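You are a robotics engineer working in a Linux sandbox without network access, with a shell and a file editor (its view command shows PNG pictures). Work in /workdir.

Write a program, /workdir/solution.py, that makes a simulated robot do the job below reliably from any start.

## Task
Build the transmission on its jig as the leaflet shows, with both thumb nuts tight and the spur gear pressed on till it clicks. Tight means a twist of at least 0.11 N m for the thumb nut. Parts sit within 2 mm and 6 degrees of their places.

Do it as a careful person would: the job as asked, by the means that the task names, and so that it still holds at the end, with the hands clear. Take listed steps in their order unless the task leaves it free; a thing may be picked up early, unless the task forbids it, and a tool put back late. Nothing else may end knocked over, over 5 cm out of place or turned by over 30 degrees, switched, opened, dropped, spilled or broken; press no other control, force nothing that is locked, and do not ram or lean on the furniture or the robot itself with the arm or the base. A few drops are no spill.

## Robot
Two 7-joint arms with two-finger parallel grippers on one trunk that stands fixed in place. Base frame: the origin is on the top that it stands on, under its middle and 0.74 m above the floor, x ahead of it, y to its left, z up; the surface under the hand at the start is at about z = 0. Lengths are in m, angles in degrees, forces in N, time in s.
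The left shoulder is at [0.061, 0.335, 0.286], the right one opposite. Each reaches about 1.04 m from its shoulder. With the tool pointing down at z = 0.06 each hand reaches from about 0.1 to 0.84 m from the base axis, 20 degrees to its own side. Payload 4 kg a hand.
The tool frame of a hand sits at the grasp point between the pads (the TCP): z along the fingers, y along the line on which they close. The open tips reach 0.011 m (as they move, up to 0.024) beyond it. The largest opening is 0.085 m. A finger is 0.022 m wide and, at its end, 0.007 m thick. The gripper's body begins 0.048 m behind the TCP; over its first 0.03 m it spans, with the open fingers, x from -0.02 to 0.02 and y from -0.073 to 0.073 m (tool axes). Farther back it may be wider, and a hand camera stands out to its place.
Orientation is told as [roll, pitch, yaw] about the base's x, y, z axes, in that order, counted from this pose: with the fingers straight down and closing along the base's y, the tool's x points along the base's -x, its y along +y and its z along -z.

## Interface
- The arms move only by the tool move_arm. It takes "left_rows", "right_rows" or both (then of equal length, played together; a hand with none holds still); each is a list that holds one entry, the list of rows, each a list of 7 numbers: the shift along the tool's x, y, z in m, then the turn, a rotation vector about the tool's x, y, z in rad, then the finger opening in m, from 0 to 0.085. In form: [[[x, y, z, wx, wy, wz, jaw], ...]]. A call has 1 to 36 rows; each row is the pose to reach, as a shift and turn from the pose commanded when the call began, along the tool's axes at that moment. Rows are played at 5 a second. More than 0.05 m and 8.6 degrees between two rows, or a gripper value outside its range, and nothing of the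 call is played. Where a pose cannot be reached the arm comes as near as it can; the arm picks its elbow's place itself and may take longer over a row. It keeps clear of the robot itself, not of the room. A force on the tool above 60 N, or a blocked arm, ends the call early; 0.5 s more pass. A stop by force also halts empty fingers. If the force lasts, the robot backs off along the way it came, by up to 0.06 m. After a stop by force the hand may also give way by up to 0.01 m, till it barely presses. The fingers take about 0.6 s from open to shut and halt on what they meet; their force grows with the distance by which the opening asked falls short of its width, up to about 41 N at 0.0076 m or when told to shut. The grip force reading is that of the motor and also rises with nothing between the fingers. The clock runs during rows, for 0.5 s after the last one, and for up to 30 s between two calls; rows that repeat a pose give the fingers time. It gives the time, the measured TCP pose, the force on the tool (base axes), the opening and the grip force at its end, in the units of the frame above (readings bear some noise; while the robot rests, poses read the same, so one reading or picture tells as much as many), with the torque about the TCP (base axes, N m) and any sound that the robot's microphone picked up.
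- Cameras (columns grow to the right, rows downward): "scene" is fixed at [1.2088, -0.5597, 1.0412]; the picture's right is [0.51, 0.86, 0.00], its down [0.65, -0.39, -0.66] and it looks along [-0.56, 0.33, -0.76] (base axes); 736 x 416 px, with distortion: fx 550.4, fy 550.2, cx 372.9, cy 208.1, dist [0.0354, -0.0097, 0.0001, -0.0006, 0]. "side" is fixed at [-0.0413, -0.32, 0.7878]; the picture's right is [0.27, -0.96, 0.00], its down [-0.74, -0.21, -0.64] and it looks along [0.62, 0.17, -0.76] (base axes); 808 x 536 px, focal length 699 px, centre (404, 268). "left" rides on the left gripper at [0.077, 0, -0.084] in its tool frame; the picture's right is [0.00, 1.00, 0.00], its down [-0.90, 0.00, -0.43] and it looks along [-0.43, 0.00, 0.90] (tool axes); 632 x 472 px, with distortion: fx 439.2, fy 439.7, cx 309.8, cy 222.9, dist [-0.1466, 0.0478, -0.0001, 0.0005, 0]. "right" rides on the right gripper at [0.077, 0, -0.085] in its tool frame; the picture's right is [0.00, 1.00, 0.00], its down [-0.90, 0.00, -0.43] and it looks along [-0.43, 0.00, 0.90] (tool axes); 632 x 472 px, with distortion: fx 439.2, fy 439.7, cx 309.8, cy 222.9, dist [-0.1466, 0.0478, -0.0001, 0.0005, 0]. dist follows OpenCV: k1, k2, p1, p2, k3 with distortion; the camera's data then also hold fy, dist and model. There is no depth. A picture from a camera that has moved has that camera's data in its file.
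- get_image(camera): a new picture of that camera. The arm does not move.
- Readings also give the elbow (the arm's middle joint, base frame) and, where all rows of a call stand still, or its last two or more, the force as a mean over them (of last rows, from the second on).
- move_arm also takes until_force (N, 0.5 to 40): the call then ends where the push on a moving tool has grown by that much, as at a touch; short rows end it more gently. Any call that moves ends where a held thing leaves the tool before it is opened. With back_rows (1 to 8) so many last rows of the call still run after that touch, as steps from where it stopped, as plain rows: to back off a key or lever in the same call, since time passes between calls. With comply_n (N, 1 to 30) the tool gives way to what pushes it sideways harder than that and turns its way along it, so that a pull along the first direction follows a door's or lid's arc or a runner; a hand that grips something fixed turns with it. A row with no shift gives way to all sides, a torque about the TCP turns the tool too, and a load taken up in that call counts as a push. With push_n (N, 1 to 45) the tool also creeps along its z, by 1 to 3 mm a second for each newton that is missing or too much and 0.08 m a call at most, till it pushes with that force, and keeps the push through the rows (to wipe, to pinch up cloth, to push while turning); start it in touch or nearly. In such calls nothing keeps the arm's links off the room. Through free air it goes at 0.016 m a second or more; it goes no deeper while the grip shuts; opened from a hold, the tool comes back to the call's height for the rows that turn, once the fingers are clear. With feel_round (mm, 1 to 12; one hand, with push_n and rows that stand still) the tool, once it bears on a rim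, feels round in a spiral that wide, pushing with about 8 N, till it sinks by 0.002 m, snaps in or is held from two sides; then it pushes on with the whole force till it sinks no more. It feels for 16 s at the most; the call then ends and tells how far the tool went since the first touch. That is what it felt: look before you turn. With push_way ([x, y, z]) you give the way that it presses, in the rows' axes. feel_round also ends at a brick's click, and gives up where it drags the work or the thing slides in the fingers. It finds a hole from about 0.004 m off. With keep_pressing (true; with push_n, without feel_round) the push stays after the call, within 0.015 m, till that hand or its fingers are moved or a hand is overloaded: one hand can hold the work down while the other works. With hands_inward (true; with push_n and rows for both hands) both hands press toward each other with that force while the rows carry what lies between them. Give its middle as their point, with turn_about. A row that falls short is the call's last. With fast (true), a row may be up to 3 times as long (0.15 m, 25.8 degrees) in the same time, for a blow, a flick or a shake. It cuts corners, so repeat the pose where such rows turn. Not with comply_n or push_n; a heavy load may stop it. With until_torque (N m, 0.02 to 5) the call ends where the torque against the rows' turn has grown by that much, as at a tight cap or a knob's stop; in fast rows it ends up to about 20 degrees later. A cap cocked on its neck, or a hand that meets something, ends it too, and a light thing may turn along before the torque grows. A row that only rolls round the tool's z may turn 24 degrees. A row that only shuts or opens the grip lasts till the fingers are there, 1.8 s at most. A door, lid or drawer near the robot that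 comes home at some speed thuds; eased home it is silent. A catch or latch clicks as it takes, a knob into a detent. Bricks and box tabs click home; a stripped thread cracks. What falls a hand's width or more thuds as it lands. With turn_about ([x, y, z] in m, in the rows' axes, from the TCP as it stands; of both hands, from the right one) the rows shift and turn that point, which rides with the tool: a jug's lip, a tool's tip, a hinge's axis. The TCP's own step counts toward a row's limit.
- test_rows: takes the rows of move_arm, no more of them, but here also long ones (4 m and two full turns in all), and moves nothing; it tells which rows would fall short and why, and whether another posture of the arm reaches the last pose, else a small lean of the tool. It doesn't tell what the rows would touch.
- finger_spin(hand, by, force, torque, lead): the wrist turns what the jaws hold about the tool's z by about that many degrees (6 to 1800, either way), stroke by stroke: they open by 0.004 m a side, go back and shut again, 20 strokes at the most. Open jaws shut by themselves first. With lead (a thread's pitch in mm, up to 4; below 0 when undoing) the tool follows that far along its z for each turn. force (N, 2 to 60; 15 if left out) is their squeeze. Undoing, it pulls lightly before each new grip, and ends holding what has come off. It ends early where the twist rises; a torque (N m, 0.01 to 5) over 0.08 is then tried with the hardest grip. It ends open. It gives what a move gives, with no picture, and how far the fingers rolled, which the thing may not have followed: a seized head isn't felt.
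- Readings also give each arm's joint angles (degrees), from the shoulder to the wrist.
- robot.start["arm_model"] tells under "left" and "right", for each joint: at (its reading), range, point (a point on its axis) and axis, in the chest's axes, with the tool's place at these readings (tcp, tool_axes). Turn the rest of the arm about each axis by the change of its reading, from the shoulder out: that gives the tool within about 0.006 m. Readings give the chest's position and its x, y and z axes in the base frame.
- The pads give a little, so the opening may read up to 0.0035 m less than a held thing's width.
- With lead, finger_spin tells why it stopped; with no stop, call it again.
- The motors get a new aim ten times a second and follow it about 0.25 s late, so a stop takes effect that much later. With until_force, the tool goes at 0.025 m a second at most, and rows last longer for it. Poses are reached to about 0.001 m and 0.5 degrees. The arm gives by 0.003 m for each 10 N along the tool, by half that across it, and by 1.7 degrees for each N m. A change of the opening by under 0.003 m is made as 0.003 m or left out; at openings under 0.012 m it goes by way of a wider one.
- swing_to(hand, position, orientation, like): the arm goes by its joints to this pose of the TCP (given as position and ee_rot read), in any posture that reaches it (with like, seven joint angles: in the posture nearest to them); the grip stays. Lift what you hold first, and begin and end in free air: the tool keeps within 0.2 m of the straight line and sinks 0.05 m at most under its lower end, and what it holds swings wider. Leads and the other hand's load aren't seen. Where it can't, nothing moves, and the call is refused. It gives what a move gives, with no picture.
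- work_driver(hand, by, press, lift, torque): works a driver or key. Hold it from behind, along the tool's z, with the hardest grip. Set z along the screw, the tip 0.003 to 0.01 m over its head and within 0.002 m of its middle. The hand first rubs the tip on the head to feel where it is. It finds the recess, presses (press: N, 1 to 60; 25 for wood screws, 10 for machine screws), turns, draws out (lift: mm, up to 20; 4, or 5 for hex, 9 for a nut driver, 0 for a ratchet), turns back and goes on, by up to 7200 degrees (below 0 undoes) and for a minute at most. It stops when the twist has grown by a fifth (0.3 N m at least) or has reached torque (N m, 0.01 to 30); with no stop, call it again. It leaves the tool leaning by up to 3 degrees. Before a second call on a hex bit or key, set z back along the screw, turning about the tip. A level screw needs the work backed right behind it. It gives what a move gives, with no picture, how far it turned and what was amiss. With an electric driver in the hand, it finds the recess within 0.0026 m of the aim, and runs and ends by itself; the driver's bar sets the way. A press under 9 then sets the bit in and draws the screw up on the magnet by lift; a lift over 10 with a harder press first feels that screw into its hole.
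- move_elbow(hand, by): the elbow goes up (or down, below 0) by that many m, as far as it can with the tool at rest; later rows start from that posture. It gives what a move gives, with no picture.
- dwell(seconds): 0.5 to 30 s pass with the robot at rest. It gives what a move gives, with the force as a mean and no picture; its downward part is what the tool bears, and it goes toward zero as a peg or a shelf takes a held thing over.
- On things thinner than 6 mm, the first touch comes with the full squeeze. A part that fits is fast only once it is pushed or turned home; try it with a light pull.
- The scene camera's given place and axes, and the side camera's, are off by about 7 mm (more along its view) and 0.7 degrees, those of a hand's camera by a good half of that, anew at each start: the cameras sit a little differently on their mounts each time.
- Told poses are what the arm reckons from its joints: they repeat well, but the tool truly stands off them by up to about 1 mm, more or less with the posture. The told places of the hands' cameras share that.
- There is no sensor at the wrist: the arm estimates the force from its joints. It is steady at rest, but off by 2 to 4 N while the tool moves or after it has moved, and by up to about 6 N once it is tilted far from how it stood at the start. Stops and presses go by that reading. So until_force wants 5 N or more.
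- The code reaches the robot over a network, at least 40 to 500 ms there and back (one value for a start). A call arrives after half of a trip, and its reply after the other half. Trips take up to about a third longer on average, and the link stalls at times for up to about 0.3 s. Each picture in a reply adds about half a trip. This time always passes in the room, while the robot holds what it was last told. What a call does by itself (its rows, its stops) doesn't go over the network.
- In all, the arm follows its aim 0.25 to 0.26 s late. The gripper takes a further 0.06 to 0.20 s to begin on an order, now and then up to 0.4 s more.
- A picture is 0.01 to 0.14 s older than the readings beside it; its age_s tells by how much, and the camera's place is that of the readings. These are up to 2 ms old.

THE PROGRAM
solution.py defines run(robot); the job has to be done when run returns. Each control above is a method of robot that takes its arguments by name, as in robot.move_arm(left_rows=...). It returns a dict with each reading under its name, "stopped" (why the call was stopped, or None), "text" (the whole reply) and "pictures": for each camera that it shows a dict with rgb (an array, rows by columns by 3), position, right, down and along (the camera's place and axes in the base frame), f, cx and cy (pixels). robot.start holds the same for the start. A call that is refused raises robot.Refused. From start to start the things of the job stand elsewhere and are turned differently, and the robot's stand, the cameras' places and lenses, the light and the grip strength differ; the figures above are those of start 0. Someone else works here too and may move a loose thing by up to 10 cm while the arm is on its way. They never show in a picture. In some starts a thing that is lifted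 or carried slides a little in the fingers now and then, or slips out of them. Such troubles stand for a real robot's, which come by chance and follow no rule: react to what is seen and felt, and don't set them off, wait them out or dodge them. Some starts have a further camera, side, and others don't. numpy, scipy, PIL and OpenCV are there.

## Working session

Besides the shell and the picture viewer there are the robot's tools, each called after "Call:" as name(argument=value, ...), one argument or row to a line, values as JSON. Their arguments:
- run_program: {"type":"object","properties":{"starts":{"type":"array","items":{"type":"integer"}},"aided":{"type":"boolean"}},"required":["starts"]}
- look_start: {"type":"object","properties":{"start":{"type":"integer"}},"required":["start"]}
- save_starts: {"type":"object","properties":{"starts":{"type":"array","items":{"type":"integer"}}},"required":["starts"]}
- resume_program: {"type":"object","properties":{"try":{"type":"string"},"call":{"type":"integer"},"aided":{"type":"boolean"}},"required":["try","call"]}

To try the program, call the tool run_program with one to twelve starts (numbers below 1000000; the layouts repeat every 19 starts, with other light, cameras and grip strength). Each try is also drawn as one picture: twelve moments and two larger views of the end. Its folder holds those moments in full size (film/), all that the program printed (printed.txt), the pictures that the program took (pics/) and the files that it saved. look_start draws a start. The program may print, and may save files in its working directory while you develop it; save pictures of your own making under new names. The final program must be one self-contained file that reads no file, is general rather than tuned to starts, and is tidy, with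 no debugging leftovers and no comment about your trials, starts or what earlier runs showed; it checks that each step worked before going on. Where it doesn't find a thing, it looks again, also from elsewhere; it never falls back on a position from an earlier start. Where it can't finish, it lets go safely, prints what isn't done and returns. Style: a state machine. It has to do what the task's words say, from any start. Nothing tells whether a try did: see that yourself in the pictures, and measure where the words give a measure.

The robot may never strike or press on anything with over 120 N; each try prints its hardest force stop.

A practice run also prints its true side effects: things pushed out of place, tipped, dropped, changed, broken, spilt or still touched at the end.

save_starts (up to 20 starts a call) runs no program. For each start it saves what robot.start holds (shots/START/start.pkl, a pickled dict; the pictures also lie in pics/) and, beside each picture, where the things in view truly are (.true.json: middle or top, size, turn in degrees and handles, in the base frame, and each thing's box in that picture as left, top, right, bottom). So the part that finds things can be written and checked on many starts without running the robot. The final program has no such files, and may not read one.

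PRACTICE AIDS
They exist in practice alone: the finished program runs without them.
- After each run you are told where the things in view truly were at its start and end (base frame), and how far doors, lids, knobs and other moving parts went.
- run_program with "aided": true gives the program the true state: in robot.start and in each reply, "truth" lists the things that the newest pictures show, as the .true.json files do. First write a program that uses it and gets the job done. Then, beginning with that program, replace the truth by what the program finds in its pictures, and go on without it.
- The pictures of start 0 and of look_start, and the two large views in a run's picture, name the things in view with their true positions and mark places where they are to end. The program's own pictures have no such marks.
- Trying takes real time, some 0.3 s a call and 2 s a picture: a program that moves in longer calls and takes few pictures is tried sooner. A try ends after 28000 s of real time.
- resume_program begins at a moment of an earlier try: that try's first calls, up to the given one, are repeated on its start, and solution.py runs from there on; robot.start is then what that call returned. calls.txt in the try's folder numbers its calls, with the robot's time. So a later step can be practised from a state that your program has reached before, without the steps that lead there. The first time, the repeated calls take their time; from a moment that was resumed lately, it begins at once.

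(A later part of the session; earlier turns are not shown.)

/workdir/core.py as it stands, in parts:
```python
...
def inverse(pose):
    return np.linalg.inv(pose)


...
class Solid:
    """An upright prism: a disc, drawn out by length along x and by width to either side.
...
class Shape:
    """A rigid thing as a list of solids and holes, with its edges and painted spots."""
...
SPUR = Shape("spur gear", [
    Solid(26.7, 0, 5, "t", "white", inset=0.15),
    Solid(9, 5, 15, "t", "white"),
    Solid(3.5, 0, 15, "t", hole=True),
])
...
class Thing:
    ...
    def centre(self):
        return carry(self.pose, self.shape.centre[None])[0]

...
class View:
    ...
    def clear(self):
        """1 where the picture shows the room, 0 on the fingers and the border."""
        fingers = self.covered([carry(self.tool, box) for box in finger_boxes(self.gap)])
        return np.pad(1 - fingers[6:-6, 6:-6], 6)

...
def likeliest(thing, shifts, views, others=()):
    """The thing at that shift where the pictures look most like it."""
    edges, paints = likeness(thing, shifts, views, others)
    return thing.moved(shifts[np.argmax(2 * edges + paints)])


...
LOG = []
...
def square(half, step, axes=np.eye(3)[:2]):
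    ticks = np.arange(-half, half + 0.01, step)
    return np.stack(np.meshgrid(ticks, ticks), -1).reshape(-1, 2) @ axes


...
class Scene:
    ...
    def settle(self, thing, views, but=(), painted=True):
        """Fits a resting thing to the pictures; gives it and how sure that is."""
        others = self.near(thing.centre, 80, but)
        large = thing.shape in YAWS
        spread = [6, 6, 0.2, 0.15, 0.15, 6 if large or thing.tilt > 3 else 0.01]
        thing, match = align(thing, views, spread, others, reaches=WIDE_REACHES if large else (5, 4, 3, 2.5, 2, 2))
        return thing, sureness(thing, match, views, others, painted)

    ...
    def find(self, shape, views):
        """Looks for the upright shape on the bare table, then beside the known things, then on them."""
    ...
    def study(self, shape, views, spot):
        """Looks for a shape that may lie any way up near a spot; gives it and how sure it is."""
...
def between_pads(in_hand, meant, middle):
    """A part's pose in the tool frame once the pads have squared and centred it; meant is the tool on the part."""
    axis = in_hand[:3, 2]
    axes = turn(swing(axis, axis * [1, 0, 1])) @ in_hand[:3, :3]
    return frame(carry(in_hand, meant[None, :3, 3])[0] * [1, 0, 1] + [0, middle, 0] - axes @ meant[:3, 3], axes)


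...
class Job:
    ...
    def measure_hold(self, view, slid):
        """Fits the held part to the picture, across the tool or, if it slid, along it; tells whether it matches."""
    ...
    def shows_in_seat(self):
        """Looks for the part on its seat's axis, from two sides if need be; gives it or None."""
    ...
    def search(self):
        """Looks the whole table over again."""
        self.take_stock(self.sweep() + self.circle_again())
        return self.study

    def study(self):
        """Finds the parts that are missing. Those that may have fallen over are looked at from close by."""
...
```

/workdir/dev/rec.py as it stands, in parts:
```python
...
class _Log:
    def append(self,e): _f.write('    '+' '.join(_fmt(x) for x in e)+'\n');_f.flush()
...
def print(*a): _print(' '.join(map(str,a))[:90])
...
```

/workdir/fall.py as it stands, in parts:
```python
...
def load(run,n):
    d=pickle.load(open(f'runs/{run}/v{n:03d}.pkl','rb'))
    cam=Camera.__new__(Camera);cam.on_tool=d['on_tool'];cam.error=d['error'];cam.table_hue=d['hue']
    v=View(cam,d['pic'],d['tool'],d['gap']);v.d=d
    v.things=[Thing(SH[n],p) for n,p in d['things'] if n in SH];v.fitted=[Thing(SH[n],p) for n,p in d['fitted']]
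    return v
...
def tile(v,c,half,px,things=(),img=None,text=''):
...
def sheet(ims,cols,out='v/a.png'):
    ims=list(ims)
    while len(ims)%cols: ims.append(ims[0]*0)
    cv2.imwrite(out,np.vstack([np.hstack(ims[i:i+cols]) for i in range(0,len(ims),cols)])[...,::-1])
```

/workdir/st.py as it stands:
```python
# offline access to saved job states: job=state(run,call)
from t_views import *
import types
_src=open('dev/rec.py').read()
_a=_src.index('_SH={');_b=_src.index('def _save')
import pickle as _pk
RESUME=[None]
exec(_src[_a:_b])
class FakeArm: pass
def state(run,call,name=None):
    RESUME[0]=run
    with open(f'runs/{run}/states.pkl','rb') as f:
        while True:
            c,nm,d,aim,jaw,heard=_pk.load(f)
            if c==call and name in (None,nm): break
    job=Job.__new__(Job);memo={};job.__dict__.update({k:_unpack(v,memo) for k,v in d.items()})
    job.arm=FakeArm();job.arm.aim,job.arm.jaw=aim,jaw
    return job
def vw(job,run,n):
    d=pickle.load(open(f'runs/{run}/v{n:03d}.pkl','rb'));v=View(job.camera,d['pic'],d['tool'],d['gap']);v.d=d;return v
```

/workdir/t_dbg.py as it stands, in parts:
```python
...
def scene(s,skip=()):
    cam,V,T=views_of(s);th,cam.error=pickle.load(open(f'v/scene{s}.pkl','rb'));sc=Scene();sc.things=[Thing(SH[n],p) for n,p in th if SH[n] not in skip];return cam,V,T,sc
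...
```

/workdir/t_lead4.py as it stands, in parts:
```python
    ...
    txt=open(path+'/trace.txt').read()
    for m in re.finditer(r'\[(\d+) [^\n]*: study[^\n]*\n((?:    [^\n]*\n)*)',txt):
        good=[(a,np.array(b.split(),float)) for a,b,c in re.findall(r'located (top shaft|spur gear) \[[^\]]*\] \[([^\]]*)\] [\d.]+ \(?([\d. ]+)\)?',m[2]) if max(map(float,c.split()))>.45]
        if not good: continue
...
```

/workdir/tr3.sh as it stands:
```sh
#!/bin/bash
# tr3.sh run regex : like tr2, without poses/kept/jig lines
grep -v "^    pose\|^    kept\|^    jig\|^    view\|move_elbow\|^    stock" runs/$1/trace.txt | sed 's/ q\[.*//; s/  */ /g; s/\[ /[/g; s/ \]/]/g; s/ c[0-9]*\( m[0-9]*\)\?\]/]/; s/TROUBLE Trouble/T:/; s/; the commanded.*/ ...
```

Call:
run_program(
  starts=[3,5,8,10,14,16],
  aided=false,
)

```text
start 3: the program ran to its end; ended at 1589 s after 785 calls; force stops 0; side effects: none; picture: runs/040_start3/film.png
truly, at the start (base frame, m): differential gear middle [0.306, -0.108, 0.029], turned -79.0 degrees; idler gear middle [0.47, -0.18, 0.02], turned -110.0 degrees; top shaft middle [0.705, -0.053, 0.03], turned -78.0 degrees; large ball bearing middle [0.402, 0.124, 0.004], turned -30.0 degrees; large ball bearing middle [0.553, 0.047, 0.004], turned 72.0 degrees; gear cover middle [0.671, -0.247, 0.01], turned -55.0 degrees; thumb nut middle [0.617, -0.144, 0.007], turned -142.0 degrees; thumb nut middle [0.72, -0.081, 0.007], turned 92.0 degrees; spur gear middle [0.889, -0.079, 0.008], turned -157.0 degrees; gear block middle [0.4, -0.025, 0.011], turned 0.0 degrees; leaflet middle [0.668, 0.187, 0.133], turned -2.0 degrees
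truly, at the end (base frame, m): differential gear middle [0.564, -0.07, 0.05], turned -121.0 degrees; idler gear middle [0.605, -0.07, 0.046], turned 167.0 degrees; top shaft middle [0.63, -0.07, 0.056], turned -79.0 degrees; large ball bearing middle [0.564, -0.07, 0.033], turned 165.0 degrees; large ball bearing middle [0.565, -0.07, 0.062], turned -159.0 degrees; gear cover middle [0.59, -0.07, 0.054], turned 0.0 degrees; thumb nut middle [0.594, -0.032, 0.065], turned -75.0 degrees; thumb nut middle [0.594, -0.108, 0.065], turned 57.0 degrees; spur gear middle [0.63, -0.07, 0.08], turned -160.0 degrees; leaflet middle [0.668, 0.187, 0.133], turned -2.0 degrees; gear block middle [0.4, -0.025, 0.011], turned 0.0 degrees
lower bearing: not in the fingers, which read 0.0 mm
differential gear: the part is not where it was
idler gear: not in the fingers, which read 0.0 mm
idler gear: not in the fingers, which read 0.0 mm
The transmission is built.

start 5: the program ran to its end; ended at 1663 s after 871 calls; force stops 0; side effects: none; picture: runs/040_start5/film.png
truly, at the start (base frame, m): differential gear middle [0.173, -0.061, 0.029], turned 76.0 degrees; idler gear middle [0.243, 0.047, 0.02], turned -56.0 degrees; top shaft middle [0.712, 0.03, 0.03], turned -175.0 degrees; large ball bearing middle [0.613, 0.029, 0.004], turned 96.0 degrees; large ball bearing middle [0.589, -0.17, 0.004], turned 29.0 degrees; gear cover middle [0.792, -0.06, 0.01], turned -176.0 degrees; thumb nut middle [0.68, -0.16, 0.007], turned -160.0 degrees; thumb nut middle [0.679, -0.041, 0.007], turned 12.0 degrees; spur gear middle [0.862, 0.044, 0.008], turned 66.0 degrees; leaflet middle [0.533, 0.217, 0.133], turned -5.0 degrees; gear block middle [0.35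, -0.025, 0.011], turned 0.0 degrees
truly, at the end (base frame, m): differential gear middle [0.515, -0.07, 0.05], turned 75.0 degrees; idler gear middle [0.555, -0.07, 0.046], turned -49.0 degrees; top shaft middle [0.58, -0.07, 0.056], turned 55.0 degrees; large ball bearing middle [0.515, -0.069, 0.062], turned -123.0 degrees; large ball bearing middle [0.514, -0.07, 0.033], turned -15.0 degrees; gear cover middle [0.54, -0.07, 0.054], turned 0.0 degrees; thumb nut middle [0.544, -0.108, 0.065], turned 132.0 degrees; thumb nut middle [0.544, -0.032, 0.065], turned -179.0 degrees; spur gear middle [0.58, -0.07, 0.08], turned 48.0 degrees; gear block middle [0.35, -0.025, 0.011], turned 0.0 degrees; leaflet middle [0.533, 0.217, 0.133], turned -5.0 degrees
top shaft: not in the fingers, which read 6.7 mm
top shaft: not in the fingers, which read 0.0 mm
first thumb nut: not in the fingers, which read 0.0 mm
second thumb nut: not in the fingers, which read 0.0 mm
upper bearing: not in the fingers, which read 0.0 mm
The transmission is built.

start 8: the program ran to its end; ended at 2287 s after 1135 calls; force stops 0; side effects: none; picture: runs/040_start8/film.png
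truly, at the start (base frame, m): differential gear middle [0.406, -0.167, 0.029], turned -1.0 degrees; idler gear middle [0.288, 0.023, 0.015], turned 57.0 degrees; top shaft middle [0.391, -0.086, 0.03], turned -159.0 degrees; large ball bearing middle [0.393, -0.263, 0.004], turned -173.0 degrees; large ball bearing middle [0.336, -0.216, 0.004], turned -113.0 degrees; gear cover middle [0.567, -0.238, 0.01], turned -174.0 degrees; thumb nut middle [0.4, 0.083, 0.007], turned 151.0 degrees; thumb nut middle [0.485, 0.033, 0.007], turned -147.0 degrees; spur gear middle [0.869, -0.032, 0.008], turned -2.0 degrees; leaflet middle [0.535, 0.226, 0.133], turned -3.0 degrees; gear block middle [0.35, -0.025, 0.011], turned 0.0 degrees
truly, at the end (base frame, m): differential gear middle [0.514, -0.07, 0.05], turned -30.0 degrees; idler gear middle [0.555, -0.07, 0.046], turned -30.0 degrees; top shaft middle [0.574, -0.07, 0.059], turned -150.0 degrees; large ball bearing middle [0.514, -0.07, 0.033], turned -114.0 degrees; large ball bearing middle [0.336, -0.216, 0.004], turned -113.0 degrees; gear cover middle [0.567, -0.238, 0.01], turned -174.0 degrees; thumb nut middle [0.4, 0.083, 0.007], turned 151.0 degrees; thumb nut middle [0.485, 0.033, 0.007], turned -147.0 degrees; spur gear middle [0.869, -0.032, 0.008], turned -2.0 degrees; gear block middle [0.35, -0.025, 0.011], turned 0.0 degrees; leaflet middle [0.535, 0.226, 0.133], turned -3.0 degrees
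lower bearing: not in the fingers, which read 0.0 mm
differential gear: not in the fingers, which read 0.0 mm
top shaft: not in the fingers, which read 0.0 mm
top shaft: the part is not in sight
top shaft: the part is not in sight
top shaft: not in the fingers, which read 18.5 mm
top shaft: the part is not in sight
top shaft: the part is not in sight
top shaft: the part is not in sight
top shaft: the part is not in sight
top shaft: no way to grasp the part
top shaft: the part is not in sight
Not done: top shaft, cover, first thumb nut, second thumb nut, upper bearing, spur gear

start 10: the program ran to its end; ended at 1057 s after 495 calls; force stops 0; side effects: none; picture: runs/040_start10/film.png
truly, at the start (base frame, m): differential gear middle [0.496, -0.213, 0.029], turned 36.0 degrees; idler gear middle [0.485, 0.039, 0.02], turned 27.0 degrees; top shaft middle [0.519, -0.139, 0.03], turned -24.0 degrees; large ball bearing middle [0.216, -0.007, 0.004], turned -176.0 degrees; large ball bearing middle [0.348, -0.132, 0.004], turned -77.0 degrees; gear cover middle [0.892, -0.103, 0.01], turned -34.0 degrees; thumb nut middle [0.674, 0.068, 0.007], turned -108.0 degrees; thumb nut middle [0.741, 0.068, 0.007], turned -22.0 degrees; spur gear middle [0.718, -0.071, 0.008], turned -47.0 degrees; leaflet middle [0.59, 0.234, 0.133], turned 0.0 degrees; gear block middle [0.35, -0.025, 0.011], turned 0.0 degrees
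truly, at the end (base frame, m): differential gear middle [0.514, -0.07, 0.05], turned 36.0 degrees; idler gear middle [0.555, -0.07, 0.046], turned 28.0 degrees; top shaft middle [0.58, -0.07, 0.056], turned -37.0 degrees; large ball bearing middle [0.514, -0.07, 0.062], turned -176.0 degrees; large ball bearing middle [0.514, -0.07, 0.033], turned 14.0 degrees; gear cover middle [0.539, -0.07, 0.054], turned 0.0 degrees; thumb nut middle [0.544, -0.032, 0.065], turned -129.0 degrees; thumb nut middle [0.544, -0.108, 0.065], turned -56.0 degrees; spur gear middle [0.58, -0.07, 0.08], turned -46.0 degrees; gear block middle [0.35, -0.025, 0.011], turned 0.0 degrees; leaflet middle [0.59, 0.234, 0.133], turned 0.0 degrees
The transmission is built.

start 14: the program ran to its end; ended at 1809 s after 1268 calls; force stops 1, the hardest at 60 N; side effects: none; picture: runs/040_start14/film.png
truly, at the start (base frame, m): differential gear middle [0.188, 0.001, 0.029], turned -9.0 degrees; idler gear middle [0.293, -0.164, 0.02], turned 27.0 degrees; top shaft middle [0.528, -0.021, 0.038], turned -41.0 degrees; large ball bearing middle [0.397, 0.048, 0.004], turned 16.0 degrees; large ball bearing middle [0.456, -0.149, 0.004], turned -132.0 degrees; gear cover middle [0.663, -0.234, 0.01], turned -50.0 degrees; thumb nut middle [0.556, 0.043, 0.007], turned -165.0 degrees; thumb nut middle [0.81, -0.02, 0.007], turned 138.0 degrees; spur gear middle [0.798, -0.207, 0.008], turned -80.0 degrees; leaflet middle [0.61, 0.221, 0.133], turned 6.0 degrees; gear block middle [0.35, -0.025, 0.011], turned 0.0 degrees
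truly, at the end (base frame, m): differential gear middle [0.514, -0.07, 0.05], turned -79.0 degrees; idler gear middle [0.555, -0.07, 0.046], turned -35.0 degrees; top shaft middle [0.58, -0.07, 0.056], turned 80.0 degrees; large ball bearing middle [0.514, -0.07, 0.062], turned 76.0 degrees; large ball bearing middle [0.514, -0.07, 0.033], turned -27.0 degrees; gear cover middle [0.539, -0.07, 0.054], turned 0.0 degrees; thumb nut middle [0.544, -0.032, 0.065], turned 171.0 degrees; thumb nut middle [0.544, -0.108, 0.065], turned 94.0 degrees; spur gear middle [0.636, -0.13, 0.008], turned 161.0 degrees; gear block middle [0.35, -0.025, 0.011], turned 0.0 degrees; leaflet middle [0.61, 0.221, 0.133], turned 6.0 degrees
differential gear: not in the fingers, which read 0.0 mm
idler gear: not in the fingers, which read 0.0 mm
top shaft: not in the fingers, which read 0.0 mm
second thumb nut: not in the fingers, which read 0.0 mm
spur gear: not in the fingers, which read 0.0 mm
spur gear: not in the fingers, which read 0.0 mm
spur gear: not in the fingers, which read 0.0 mm
spur gear: not in the fingers, which read 0.0 mm
spur gear: not in the fingers, which read 0.0 mm
spur gear: not in the fingers, which read 0.0 mm
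spur gear: not in the fingers, which read 0.0 mm
spur gear: not in the fingers, which read 0.0 mm
spur gear: not in the fingers, which read 0.0 mm
spur gear: not in the fingers, which read 0.0 mm
Not done: spur gear

start 16: the program ran to its end; ended at 392 s after 319 calls; force stops 0; side effects: none; picture: runs/040_start16/film.png
truly, at the start (base frame, m): differential gear middle [0.409, -0.2, 0.029], turned 177.0 degrees; idler gear middle [0.281, -0.089, 0.02], turned 154.0 degrees; top shaft middle [0.545, -0.186, 0.03], turned 126.0 degrees; large ball bearing middle [0.508, 0.047, 0.004], turned 44.0 degrees; large ball bearing middle [0.412, -0.099, 0.004], turned -154.0 degrees; gear cover middle [0.719, -0.094, 0.01], turned -15.0 degrees; thumb nut middle [0.433, 0.052, 0.007], turned 2.0 degrees; thumb nut middle [0.56, 0.049, 0.007], turned -20.0 degrees; spur gear middle [0.906, -0.03, 0.008], turned -155.0 degrees; leaflet middle [0.565, 0.203, 0.133], turned 4.0 degrees; gear block middle [0.35, -0.025, 0.011], turned 0.0 degrees
truly, at the end (base frame, m): differential gear middle [0.409, -0.2, 0.029], turned 177.0 degrees; idler gear middle [0.281, -0.089, 0.02], turned 154.0 degrees; top shaft middle [0.545, -0.186, 0.03], turned 126.0 degrees; large ball bearing middle [0.639, -0.196, 0.004], turned 38.0 degrees; large ball bearing middle [0.504, -0.071, 0.038], turned 117.0 degrees; gear cover middle [0.719, -0.094, 0.01], turned -15.0 degrees; thumb nut middle [0.433, 0.052, 0.007], turned 2.0 degrees; thumb nut middle [0.56, 0.049, 0.007], turned -20.0 degrees; spur gear middle [0.906, -0.03, 0.008], turned -155.0 degrees; gear block middle [0.35, -0.025, 0.011], turned 0.0 degrees; leaflet middle [0.565, 0.203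, 0.133], turned 4.0 degrees
lower bearing: not in the fingers, which read 0.0 mm
lower bearing: no way to the seat
lower bearing: no way to the seat
lower bearing: no way to the seat
lower bearing: no way to the seat
lower bearing: no way to the seat
lower bearing: no way to the seat
lower bearing: no way to the seat
lower bearing: no way to the seat
lower bearing: no way to the seat
lower bearing: no way to the seat
Not done: lower bearing, differential gear, idler gear, top shaft, cover, first thumb nut,
```

```bash
cd /workdir; echo == 14; N=60 L=260 W=150 ./tr3.sh 040_start14 "spur gear: (study|choose|inspect|pick|bring|set_down)" | head -22; echo == 16; N=60 L=260 W=150 ./tr3.sh 040_start16 "lower bearing: (study|choose|pick|bring|set_down)" | head -12;  echo == 8; N=60 L=380 W=150 ./tr3.sh 040_start8 "top shaft: (study|choose|inspect|pick|bring|set_down)" | head -26
```

```text
== 14
[777 t1267] spur gear: choose | grasp [793 -206 33 0 -10 180] 17.70 33.70 0 49.55
[779 t1270] spur gear: inspect | seen [-0.5 -0.61 -0.07] 0.02 0.96
[781 t1271] spur gear: pick
[787 t1279] spur gear: set_down | (6) down [0.39 0.05 0.16] [-1.1 -0.2 3.9] | stood [681 -196 33 -0 -10 180] [0.19 -0.15 0.26] 0.00
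[799 t1291] spur gear: choose | grasp [686 -196 31 0 -0 179] 17.70 33.70 -1 0.40
[801 t1292] spur gear: inspect | seen [-0.05 -0.05 -0.09] 0.03 0.95
[803 t1294] spur gear: pick | hold [-0.37 0.04 0.08] 0.06 0.88
[809 t1301] spur gear: bring | INJECT 6 10 [593 -86 145] | T: not in the fingers, which read 0.0 mm
[852 t1346] spur gear: study | located spur gear [642 -132 15] [635.92 -129.91 16.1] 0.03 (0.67)
[865 t1369] spur gear: choose | grasp [636 -130 40 0 -0 -157] 17.70 33.70 -1 0.62
[867 t1373] spur gear: inspect | seen [-0.99 -0.41 0.06] 0.01 0.65
[869 t1374] spur gear: pick | T: not in the fingers, which read 0.0 mm
[914 t1420] spur gear: study
[914 t1420] spur gear: choose | grasp [635 -130 40 0 0 83] 17.70 33.70 -1 0.43
[916 t1423] spur gear: inspect | seen [1.64 1.74 0.06] 0.03 0.66
[918 t1424] spur gear: pick | T: not in the fingers, which read 0.0 mm
[963 t1474] spur gear: study
[963 t1474] spur gear: choose | grasp [637 -129 40 0 0 83] 17.70 33.70 -1 0.43
[965 t1478] spur gear: inspect | seen [-0.15 -0.18 0.04] 0.05 0.65
[967 t1478] spur gear: pick | T: not in the fingers, which read 0.0 mm
[1012 t1528] spur gear: study
[1012 t1528] spur gear: choose | grasp [636 -129 40 0 0 83] 17.70 33.70 -1 0.44
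== 16
[37 t38] lower bearing: study
[37 t38] lower bearing: choose | grasp [411 -99 27 0 0 75] 27.50 43.50 -1 0.46
[41 t59] lower bearing: pick | hold [-0.24 -0.35 0.02] 0.02 1.00
[47 t66] lower bearing: bring | INJECT 12 17 [499 -74 98] | T: not in the fingers, which read 0.0 mm
[90 t111] lower bearing: study | located bearing [502 -72 44] [504.12 -70.83 38.03] 0.00 (0.92)
[103 t132] lower bearing: choose | grasp [507 47 27 0 0 -15] 27.50 43.50 -1 0.63
[107 t145] lower bearing: pick | hold [-0.7 -0.03 0.07] 0.00 0.99
[113 t152] lower bearing: bring | T: no way to the seat
[115 t157] lower bearing: set_down | (4) down [0.17 -0.7 -0.07] [-2.6 -1 5] | stood [638 -196 27 0 0 -20] [0.07 -0.7 -0.07] 0.00
[125 t169] lower bearing: choose | grasp [638 -196 27 0 -0 -20] 27.50 43.50 -1 0.01
[129 t173] lower bearing: pick | hold [-0.1 -0.06 0.07] 0.01 0.99
[135 t181] lower bearing: bring | T: no way to the seat
== 8
[330 t468] top shaft: choose | grasp [392 -85 55 -0 0 180] 9.90 25.90 -1 0.01
[332 t471] top shaft: inspect | seen [-1.78 -0.06 -0] 0.05 0.68
[334 t472] top shaft: pick
[340 t480] top shaft: bring | INJECT 12 16 [579 -70 150] | ! 342 move_arm heard: thud | T: not in the fingers, which read 0.0 mm
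[383 t527] top shaft: study | located top shaft [586 -68 49] [576.13 -63.38 47.93] 72.96 (0.00 0.39) | located top shaft [566 -64 49] [576.49 -64.63 49.7] 66.30 (0.00 0.34) | located top shaft [606 -68 23.4] [582.86 -68.1 33.84] 175.03 (0.00 0.45)
[423 t638] top shaft: choose | T: the part is not in sight
[462 t705] top shaft: study | located top shaft [586 -68 49] [576.1 -63.79 47.89] 72.39 (0.00 0.43) | located top shaft [566 -64 49] [578.27 -66.2 51.03] 51.82 (0.00 0.40) | located top shaft [606 -68 23.4] [587.52 -73.94 38.63] 143.83 (0.00 0.41) | located top shaft [524.27 -71.7 44] [547.74 -85.58 63.48] 0.09 (0.00 0.00)
[515 t863] top shaft: choose | T: the part is not in sight
[554 t928] top shaft: study | located top shaft [582 -68 41] [575.32 -62.34 48.57] 61.87 (0.00 0.41) | located top shaft [602 -68 23.4] [578.31 -65.91 52] 53.25 (0.00 0.32) | located top shaft [582 -88 23.4] [586.39 -71.08 43.93] 141.82 (0.00 0.53)
[594 t1037] top shaft: choose | grasp [586 -71 73 -1 -2 165] 21.00 37.00 90 138.15
[596 t1066] top shaft: inspect | seen [4.8 -1.55 -0] 141.83 0.44 | located top shaft [586.39 -71.08 49] [577.52 -69.24 55.55] 38.76 (0.00 0.58)
[612 t1088] top shaft: choose | grasp [567 -65 80 -8 -38 3] 9.90 25.90 -1 18.44
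[616 t1127] top shaft: inspect | seen [6.18 0.28 0] 38.77 0.83
[618 t1129] top shaft: pick | T: not in the fingers, which read 18.5 mm
[662 t1174] top shaft: study | located top shaft [582 -68 41] [577.4 -62.63 49.38] 67.03 (0.00 0.34) | located top shaft [602 -68 23.4] [575.09 -65.63 47.26] 74.07 (0.00 0.27) | located top shaft [582 -88 23.4] [577.71 -73.79 51.86] 51.72 (0.00 0.33) | located top shaft [524.34 -71.74 44] None None (0.00 0.00)
[714 t1337] top shaft: choose | T: the part is not in sight
[754 t1401] top shaft: study | located top shaft [582 -68 41] [575.4 -63.07 50.33] 58.53 (0.00 0.39) | located top shaft [602 -68 23.4] [580.96 -69.99 55.49] 0.07 (0.00 0.32) | located top shaft [582 -88 23.4] [577.87 -62.36 50.63] 62.23 (0.00 0.33) | located top shaft [521.7 -69.94 23.4] None None (0.00 0.00)
[807 t1549] top shaft: choose | T: the part is not in sight
[846 t1610] top shaft: study | located top shaft [582 -68 41] [576.94 -63.9 47.69] 72.41 (0.00 0.40) | located top shaft [602 -68 23.4] [578.68 -65.76 50.62] 51.99 (0.00 0.33) | located top shaft [582 -88 23.4] [572.5 -60.84 44.44] 89.96 (0.00 0.26) | located top shaft [524.21 -71.81 44] [549.3 -68.62 67.04] 75.42 (0.00 0.00)
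[898 t1752] top shaft: choose | T: the part is not in sight
[937 t1813] top shaft: study | located top shaft [582 -68 41] [577.57 -64.61 48.45] 66.33 (0.00 0.40) | located top shaft [602 -68 23.4] [577.98 -65.76 52.04] 54.68 (0.00 0.31) | located top shaft [582 -88 23.4] [576.77 -63.39 48.78] 68.43 (0.00 0.33) | located top shaft [524.34 -70.21 44] None None (0.00 0.00)
[989 t1958] top shaft: choose | T: the part is not in sight
[1029 t2025] top shaft: study | located top shaft [586 -68 49] [574.22 -60.09 41.87] 107.93 (0.00 0.45)
[1042 t2049] top shaft: choose | T: no way to grasp the part
[1081 t2108] top shaft: study | located top shaft [582 -68 41] [576.78 -62.47 46.63] 74.32 (0.00 0.38) | located top shaft [602 -68 23.4] [578.22 -65.84 50.47] 57.28 (0.00 0.31) | located top shaft [582 -88 23.4] [576.18 -63.82 49.81] 70.19 (0.00 0.35) | located top shaft [524.54 -70.23 44] [552.04 -89.35 30.77] 71.17 (0.00 0.00)
[1133 t2261] top shaft: choose | T: the part is not in sight
```

```bash
cd /workdir && export OMP_NUM_THREADS=1; cat fall.py | head -50; grep -n -A22 "^\[383 " runs/040_start8/trace.txt | cut -c1-130; grep -n -A24 "^\[852 " runs/040_start14/trace.txt | cut -c1-130
```

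```text
from core import *
import core,pickle,glob,re,os
np.set_printoptions(suppress=True,precision=1,linewidth=170)
SH={s.name:s for s in (JIG,BLOCK,LEAFLET,BEARING,DIFFERENTIAL,IDLER,TOP_SHAFT,COVER,NUT,SPUR)}
NAMES={TOP_SHAFT:'top shaft',IDLER:'idler gear',DIFFERENTIAL:'differential gear',BEARING:'large ball bearing',COVER:'gear cover',NUT:'thumb nut',SPUR:'spur gear'}
def load(run,n):
    d=pickle.load(open(f'runs/{run}/v{n:03d}.pkl','rb'))
    cam=Camera.__new__(Camera);cam.on_tool=d['on_tool'];cam.error=d['error'];cam.table_hue=d['hue']
    v=View(cam,d['pic'],d['tool'],d['gap']);v.d=d
    v.things=[Thing(SH[n],p) for n,p in d['things'] if n in SH];v.fitted=[Thing(SH[n],p) for n,p in d['fitted']]
    return v
def cases(pattern='021_*'):
    out=[]
    for r in sorted(glob.glob('runs/'+pattern)):
        L=open(r+'/trace.txt').read().split('\n')
        for i,l in enumerate(L):
            m=re.match(r'    fallen (.*) \[(.*)\]',l)
            if m:
                ns=[]
                for k in L[i+1:]:
                    if k.startswith('    view'): ns.append(int(k.split()[1]))
                    if k.startswith('[') or len(ns)==3: break
                if len(ns)==3: out.append((r[5:],SH[m[1]],np.array(m[2].split(),float),ns))
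    return out
def get(case):
    run,shape,c,ns=case;views=[load(run,n) for n in ns]
    ts=[t for t in views[-1].d['truth'] if t['name']==NAMES[shape]]
    t=min(ts,key=lambda t:np.linalg.norm(np.array(t['centre'])*1000-c)) if ts else None
    return views,t
def tile(v,c,half,px,things=(),img=None,text=''):
    uv=v.project(c[None])[0];h=half*v.scale(c)
    im=(255*(v.rgb/255)**.8).astype(np.uint8) if img is None else img
    im=cv2.resize(cv2.getRectSubPix(im,(int(2*h),int(2*h)),(float(uv[0]),float(uv[1]))),(px,px),interpolation=cv2.INTER_CUBIC)
    if im.ndim==2: im=cv2.cvtColor(im,cv2.COLOR_GRAY2RGB)
    for t in things:
        P,n=v.edges(t,[])
        for p in (v.project(carry(t.pose,P)) if len(P) else []): cv2.circle(im,tuple(np.round((p-uv)*px/int(2*h)+px/2-.5).astype(int)),0 if px<200 else 1,(255,0,255),-1)
    cv2.putText(im,text,(3,12),0,.4,(255,255,0),1);return im
def sheet(ims,cols,out='v/a.png'):
    ims=list(ims)
    while len(ims)%cols: ims.append(ims[0]*0)
    cv2.imwrite(out,np.vstack([np.hstack(ims[i:i+cols]) for i in range(0,len(ims),cols)])[...,::-1])
293:[383 t527 c103 m312] top shaft: study q[  40.   44.   16.   68.   -3.   76. -127.]
294-    stock top shaft [524.31 -71.88  58.54] 0.39
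295-    view 67
296-    view 68
297-    view 69
298-    pose [561.5  -66.2   38.81] 8.87 0.05 -0.10 -0.82 -0.56
299-    pose [561.21 -65.82  55.49] 0.03 0.07 -0.10 -1.35 -1.23
300-    pose [566.19 -70.53  31.43] 16.81 0.00 -0.10 -0.67 -0.77
301-    pose [566.18 -70.92  55.47] 0.03 0.00 -0.13 -2.09 -2.39
302-    pose [557.51 -64.66  34.79] 179.71 0.33 -0.10 -0.26 0.77
303-    pose [557.54 -64.58  36.55] 90.00 0.02 -0.10 0.15 0.11
304-    pose [573.92 -81.46  32.25] 33.98 0.56 -0.10 -0.80 0.62
305-    pose [573.42 -81.45  37.84] 0.03 0.00 -0.13 -0.24 -0.55
306-    pose [560.41 -70.29  34.53] 76.13 0.16 -0.10 -0.68 -0.55
307-    pose [560.9  -70.58  36.49] 90.00 0.00 -0.10 0.12 -0.01
308-    pose [576.13 -63.38  47.93] 72.96 0.47 0.17 -0.04 1.29
309-    pose [576.21 -63.6   44.53] 90.00 0.26 0.15 -0.02 0.75
310-    pose [579.34 -60.37  36.73] 134.12 0.52 0.19 -0.23 1.04
311-    pose [578.52 -60.49  18.86] 89.99 0.03 0.08 -1.46 -1.34
312-    pose [582.62 -77.29  35.18] 144.64 0.50 0.20 -0.35 0.82
313-    pose [581.53 -77.5   18.93] 89.99 0.18 0.08 -1.31 -0.98
314-    pose [576.42 -63.2   47.03] 76.75 0.49 0.17 -0.03 1.28
315-    pose [576.52 -63.13  44.47] 90.00 0.25 0.15 0.07 0.80
587:[852 t1346 c101 m320] spur gear: study q[  46.   45.   29.   68.  -11.   77. -121.]
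588-    stock spur gear [ 640.79 -130.57    7.76] 0.29
589-    view 124
590-    view 125
591-    view 126
592-    pose [ 636.08 -129.85   17.23] 0.67 0.67 0.91 -0.03 4.32
593-    pose [ 635.92 -129.91   16.1 ] 0.03 0.67 0.90 0.19 4.39
594-    pose [ 636.09 -129.77   14.18] 178.56 0.93 0.78 -0.53 2.47
595-    pose [ 636.54 -129.94   15.77] 179.97 0.92 0.74 0.15 3.11
596-    pose [ 636.1  -129.83   14.11] 178.78 0.96 0.78 -0.52 2.50
597-    pose [ 636.54 -129.94   15.78] 179.98 0.94 0.74 0.14 3.11
598-    pose [ 639.26 -130.     17.6 ] 11.12 0.41 0.87 -0.39 3.02
599-    pose [ 638.1  -130.42   15.9 ] 0.03 0.37 0.87 0.15 3.04
600-    located spur gear [ 642. -132.   15.] [ 635.92 -129.91   16.1 ] 0.03 (0.67)
601-[865 t1369 c111 m320] spur gear: choose q[  7.  62. -12.  45.  -3.  81.   7.]
602-    grasp [ 636. -130.   40.    0.   -0. -157.] 17.70 33.70 -1 0.62
603-[867 t1373 c112 m320] spur gear: inspect q[16. 51. -6. 65.  5. 64.  1.]
604-    view 127
605-    seen [-0.99 -0.41  0.06] 0.01 0.65
606-[869 t1374 c112 m320] spur gear: pick q[16. 52. -6. 65.  5. 64.  1.]
607-    view 128
608-    TROUBLE Trouble not in the fingers, which read 0.0 mm
609-[874 t1380 c112 m320] spur gear: recover q[16. 56. -6. 68.  6. 57.  0.]
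610-    ! 877 move_elbow right hand out of reach, approached as far as the arm can: row 1
611-[877 t1385 c112 m320] spur gear: search q[16. 48. -6. 61.  5. 71.  1.]
```

```bash
cd /workdir && export OMP_NUM_THREADS=1; python3 - <<'E'
from fall import *
ims=[]
for n in (124,125,126,127): ims.append(tile(load('040_start14',n),np.array([636,-130,10.]),55,270,text=str(n)))
for n in (63,64,65,66,67,68,69,70): ims.append(tile(load('040_start8',n),np.array([575,-66,48.]),50,270,text=str(n)))
sheet(ims,4)
E
```

```text
(no output)
```

View /workdir/v/a.png

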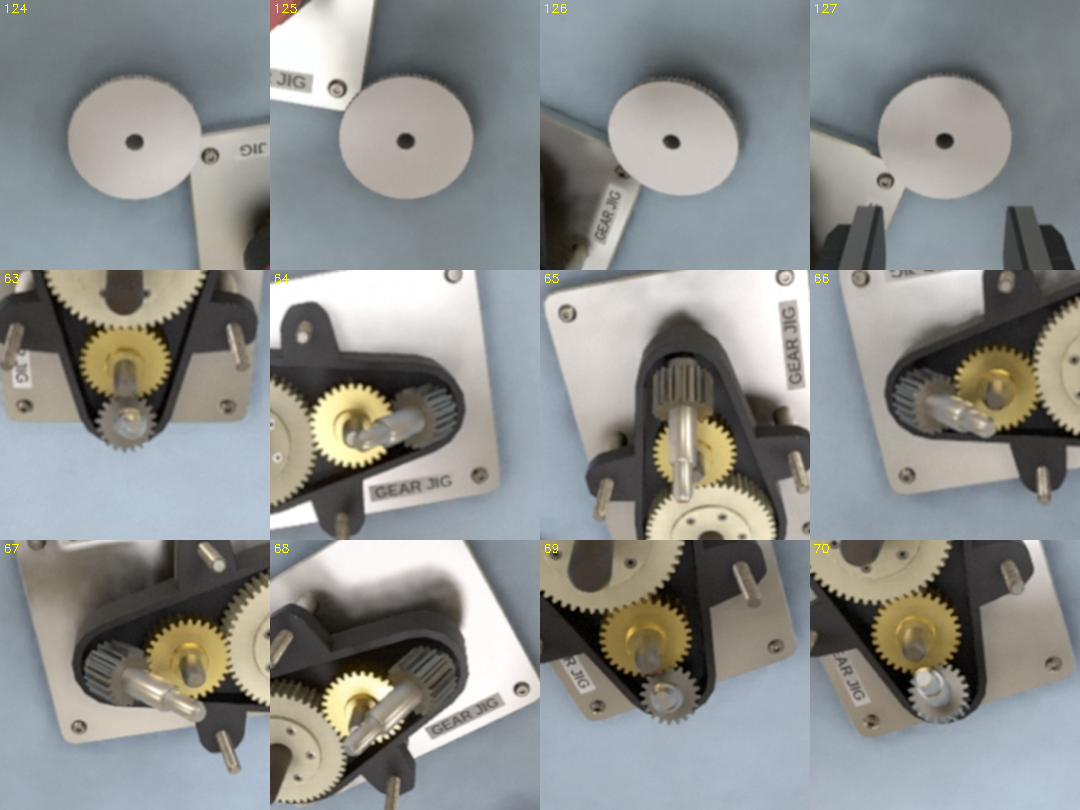

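```bash
cd /workdir && export OMP_NUM_THREADS=1; cat t_study.py | head -40; cat t_views.py | head -40; cat t_hyp.py | head -50
```

```text
from fall import *
import sys,time
from multiprocessing import Pool
cv2.setNumThreads(1)
C=cases()
def one(k):
    rng=np.random.default_rng(k)
    views,t=get(C[k]);c=np.array(t['centre'])*1000;shape=C[k][1];t0=time.time();core.LOG.clear()
    sc=Scene();sc.things=views[0].things
    s,sure=sc.study(shape,views,np.r_[c[:2]+rng.uniform(-8,8,2),max(15,c[2]-10)])
    if s is None: return f'{k} {shape.name} none',[]
    L=sorted(core.LOG,key=lambda l:-l[-1]);alt=[l for l in L if abs(l[2]-s.tilt)>2.5][:1]
    tt=min(t['tilt'],180-t['tilt'] if shape is BEARING else 999)
    txt=' '.join(map(str,[k,shape.name[:5],'t',tt,'got %.1f'%s.tilt,s.centre-c,'%.2f f%.2f l%.2f =%.2f'%L[0][3:],'| alt',*['%.0f %.2f f%.2f l%.2f =%.2f'%l[2:] for l in alt],'%.0fs'%(time.time()-t0),'  <<<' if abs(s.tilt-tt)>3 or np.linalg.norm(s.centre-c)>2.3 else '']))
    return txt,[tile(v,s.centre,shape.radius*1.3+8,240,[s],text=str(k)) for v in views]
if __name__=='__main__':
    ks=[int(a) for a in sys.argv[1:]] or [k for k in range(len(C)) if k not in (4,5,6,7,8,9,10,11,12,53,59)]
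    ims=[]
    for txt,im in Pool(2).imap(one,ks): print(txt,flush=True);ims+=im
    if len(ks)<13: sheet(ims,6)
from fall import *
def views(run,pat):
    out=[];on=False
    for l in open(f'runs/{run}/trace.txt'):
        if l.startswith('['): on=bool(re.search(pat,l))
        elif on and l.startswith('    view'): out.append(int(l.split()[1]))
    return out
if __name__=='__main__':
    ims=[]
    for n in views('023_start9',r'^\[61 '):
        v=load('023_start9',n);c=np.array([263,-157,20.]);print(n,v.shows(c[None]),v.project(c[None]),stance_of(v.tool).round())
        if n<views('023_start9',r'^\[61 ')[2]: ims.append((255*(v.rgb/255)**.8).astype(np.uint8))
    for n in views('023_start0',r'^\[(417|425|445|453) '):
        v=load('023_start0',n);ims.append((255*(v.rgb/255)**.8).astype(np.uint8))
    sheet(ims,3)
# collects all pose hypotheses of recorded fall cases -> /tmp/hyp.pkl
from fall import *
from multiprocessing import Pool
cv2.setNumThreads(1)
def allcases():
    out=[];C=cases()
    for k,(run,shape,c,ns) in enumerate(C):
        if k not in (4,5,6,7,8,9,10,11,12,53,59): out.append((run,shape.name,ns,None,c))
    seen={}
    for r in sorted(glob.glob('runs/02[34]_*')):
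        ns=[]
        for l in open(r+'/trace.txt'):
            if l.startswith('['): ns=[]
            if l.startswith('    view'): ns.append(int(l.split()[1]))
            m=re.match(r'    located (.*?) \[(.*?)\]',l)
            if m:
                spot=np.array(m[2].split(),float);key=(r,m[1],tuple((spot[:2]/40).round()))
                if len(ns)==3 and key not in seen: seen[key]=1;out.append((r[5:],m[1],ns,spot,None))
                ns=[]
    out.append(('034_start107','thumb nut',[60,61,62],np.array([678,-68,15.]),dict(centre=[.6802,-.0698,.0065],tilt=180)))
    return out
def one(case):
    run,name,ns,spot,c=case;shape=SH[name];views=[load(run,n) for n in ns]
    if isinstance(c,dict): t=c
    else:
        ts=[t for t in views[-1].d['truth'] if t['name']==NAMES[shape]]
        ref=spot if c is None else c
        t=min(ts,key=lambda t:np.linalg.norm(np.array(t['centre'])*1000-ref)) if ts else None
        if t is None or np.linalg.norm((np.array(t['centre'])*1000-ref)[:2])>30: return None
    ct=np.array(t['centre'])*1000
    if spot is None: spot=np.r_[ct[:2]+[4,-5],max(15,ct[2]-10)]
    sc=Scene();sc.things=views[0].things;others=sc.near(spot,110);clues=[sc.clues(shape,v) for v in views];H=[]
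    for thing,sure,likely in sc.poses(shape,views,clues,spot):
        inside=np.concatenate([im[v.covered(thing.bodies,0)>0] for v,im in zip(views,clues)])
        H.append(dict(c=thing.centre,tilt=thing.tilt,axis=thing.pose[:3,2],sure=sure,likely=likely,filled=inside.sum()/max(1,len(inside)),
            edge=likeness(thing,np.zeros((1,3)),views,others)[0][0],count=sum(len(v.edges(thing,others)[0]) for v in views),free=sc.free(thing)))
    return dict(run=run,name=name,ns=ns,c=ct,tilt=t.get('tilt',0),H=H)
if __name__=='__main__':
    C=allcases();print(len(C),flush=True)
    R=[r for r in Pool(2).imap(one,C) if r];pickle.dump(R,open('/tmp/hyp.pkl','wb'));print(len(R))
```

```bash
cd /workdir && export OMP_NUM_THREADS=1; cat t_hyp2.py | head -30; cat > t_spur.py <<'E'
from st import *
import core,sys
def variant(a,b):
    s=Shape("spur gear",[Solid(26.7,0,5,a,"white",inset=0.15),Solid(9,5,15,"t","white"),Solid(3.5,0,15,b,hole=True)])
    SPUR.__dict__.update(s.__dict__)
for a,b in (('t','t'),('tb','tb')):
    variant(a,b)
    for run,call,ns,spot in (('040_start14',852,(124,125,126),(642,-132,15)),):
        j=state(run,call,'study');vs=[vw(j,run,n) for n in ns];core.LOG.clear()
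        t,sure=j.scene.study(SPUR,vs,np.array(spot,float));print(a,t.centre,t.tilt,sure)
        for l in core.LOG: print('   ',l[1],*['%.2f'%x for x in l[2:]])
E
python3 t_spur.py
```

```text
from fall import *
import sys
R=pickle.load(open('/tmp/hyp.pkl','rb'))
def ev(score,verbose=False):
    bad=[];M={}
    for k,r in enumerate(R):
        H=[h for h in r['H'] if h['free']]
        if not H: bad.append(k);continue
        norm=np.mean([h['count'] for h in r['H']]);S=np.array([score(h,norm) for h in H]);b=H[S.argmax()]
        tt=min(r['tilt'],180-r['tilt']) if r['name']=='bearing' else r['tilt']
        ok=abs(b['tilt']-tt)<5 and np.linalg.norm(b['c']-r['c'])<3
        alt=[s for s,h in zip(S,H) if angle_between(h['axis'],b['axis'])>25 and not(r['name']=='bearing' and angle_between(h['axis'],b['axis'])>155)]
        m=S.max()-max(alt) if alt else 9
        if not ok: bad.append(k)
        else: M.setdefault(r['name'][:5],[]).append(m)
        if verbose and (not ok or m<.12): print(k,r['run'],r['name'],r['tilt'],'got %.0f'%b['tilt'],b['c']-r['c'],'sure %.2f f %.2f margin %.2f'%(b['sure'],b['filled'],m),'' if ok else '<<<')
    return bad,{k:np.round(sorted(v)[:3],2).tolist() for k,v in M.items()}
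print('old',*ev(lambda h,n:h['sure']+h['filled']+h['likely']+h['edge']))
for w in (1,2,3):
  for b in (0,.15,.3): print(w,b,*ev(lambda h,n:h['sure']+h['filled']+h['likely']+w*(h['edge']-b)*h['count']/n))
ev(lambda h,n:h['sure']+h['filled']+h['likely']+2*(h['edge']-.15)*h['count']/n,True)
t [ 635.9 -129.9   16.1] 0.026346176781571196 0.6746666666666666
    [ 636.1 -129.8   17.2] 0.67 0.67 0.91 -0.03 4.32
    [ 635.9 -129.9   16.1] 0.03 0.67 0.90 0.19 4.39
    [ 636.1 -129.8   14.2] 178.56 0.93 0.78 -0.53 2.47
    [ 636.5 -129.9   15.8] 179.97 0.92 0.74 0.15 3.11
    [ 636.1 -129.8   14.1] 178.78 0.96 0.78 -0.52 2.50
    [ 636.5 -129.9   15.8] 179.98 0.94 0.74 0.14 3.11
    [ 639.3 -130.    17.6] 11.12 0.41 0.87 -0.39 3.02
    [ 638.1 -130.4   15.9] 0.03 0.37 0.87 0.15 3.04
tb [ 636.  -129.8    7.4] 179.9517985758457 0.8333333333333334
    [ 636.1 -129.8   17.1] 0.72 0.63 0.91 -0.02 3.48
    [ 635.9 -129.9   16.1] 0.02 0.63 0.90 0.20 3.50
    [ 636.2 -129.7    7.3] 179.23 0.85 0.91 -0.00 4.03
    [ 636.  -129.8    7.4] 179.95 0.83 0.91 0.20 4.22
    [ 636.1 -129.8    7.4] 179.19 0.84 0.91 -0.00 4.03
    [ 636.  -129.8    7.4] 179.95 0.83 0.91 0.20 4.22
    [ 637.4 -129.    17.8] 5.76 0.49 0.89 -0.25 3.02
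    [ 636.  -129.8   16.1] 0.01 0.62 0.90 0.13 3.41
```

```bash
cd /workdir && export OMP_NUM_THREADS=1; cat > t_spur2.py <<'E'
from st import *
import core,sys
np.set_printoptions(precision=2)
def variant(a,b):
    s=Shape("spur gear",[Solid(26.7,0,5,a,"white",inset=0.15),Solid(9,5,15,"t","white"),Solid(3.5,0,15,b,hole=True)])
    SPUR.__dict__.update(s.__dict__)
R={}
for path in sorted(glob.glob('runs/03[68]_start*')):
    run=os.path.basename(path);txt=open(path+'/trace.txt').read()
    last=lambda st:(re.findall(r'\[(\d+) [^\n]*spur gear: '+st+r'[^\n]*\n    view (\d+)',txt) or [None])[-1]
    if not last('check'): continue
    row=[]
    for a in ('t','tb'):
        variant(a,a)
        j=state(run,int(re.search(r'\[(\d+) [^\n]*: study',txt)[1]),'study');f,fs=j.scene.find(SPUR,j.views)
        c,n=map(int,last('inspect'));j=state(run,c,'inspect');v=vw(j,run,n)
        seen,s1=j.scene.settle(likeliest(j.part,square(6,.6),[v]),[v],[j.part],False)
        c,n=map(int,last('pick'));j=state(run,c,'pick');v=vw(j,run,n)
        j.in_hand=between_pads(inverse(v.tool)@j.part.pose,inverse(j.part.pose)@j.grasp.tool,j.pad_middle);core.LOG.clear();j.measure_hold(v,False);h=core.LOG[-1]
        c,n=map(int,last('check'));j=state(run,c,'check');v=vw(j,run,n);j.look=lambda:v;j.travel=lambda*a:1;core.LOG.clear();j.shows_in_seat();k=[l for l in core.LOG if l[0]=='check'][0]
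        row.append((fs,s1,h[3],k[4],seen.centre[:2],h[1][:2]))
    print(run[-3:],*['%.2f>%.2f'%(row[0][i],row[1][i]) for i in range(4)],row[1][4]-row[0][4],row[1][5]-row[0][5],flush=True)
E
python3 t_spur2.py
```

```text
114 0.97>0.93 0.98>0.87 0.93>0.83 0.98>0.91 [-0.  0.] [-0.15 -0.07]
115 0.96>0.90 1.00>0.84 0.95>0.83 0.93>0.88 [-0.01 -0.  ] [-0.17 -0.04]
116 1.00>0.96 0.98>0.84 1.00>0.85 0.95>0.95 [-0.04 -0.  ] [ 0.23 -0.01]
117 0.98>0.95 0.99>0.88 0.97>0.88 0.98>0.93 [ 0.01 -0.01] [0.36 0.07]
118 1.00>0.96 0.96>0.93 0.96>0.88 0.96>0.91 [0.02 0.03] [0.05 0.08]
119 0.98>0.94 0.99>0.88 0.96>0.88 0.95>0.94 [-0.03  0.  ] [ 0.09 -0.02]
120 0.99>0.95 0.99>0.96 0.96>0.92 0.90>0.89 [-0.    0.01] [0.02 0.01]
122 0.97>0.94 0.98>0.88 0.92>0.84 0.98>0.93 [-0.02 -0.  ] [0.11 0.05]
123 0.98>0.95 0.98>0.89 0.95>0.86 0.99>0.92 [-0.02 -0.01] [ 0.02 -0.05]
124 0.99>0.97 1.00>0.86 0.95>0.87 0.97>0.94 [ 0.01 -0.01] [0.4  0.06]
125 0.99>0.92 0.98>0.93 0.96>0.89 0.92>0.92 [0. 0.] [0.15 0.01]
126 0.98>0.95 0.94>0.89 0.94>0.81 0.96>0.92 [ 0.01 -0.02] [-0.06 -0.05]
127 0.97>0.93 0.96>0.81 0.94>0.79 0.90>0.86 [-0.02  0.01] [-0.13 -0.09]
129 0.99>0.92 0.98>0.83 0.97>0.79 0.90>0.88 [-0.02 -0.  ] [-0.07 -0.  ]
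```

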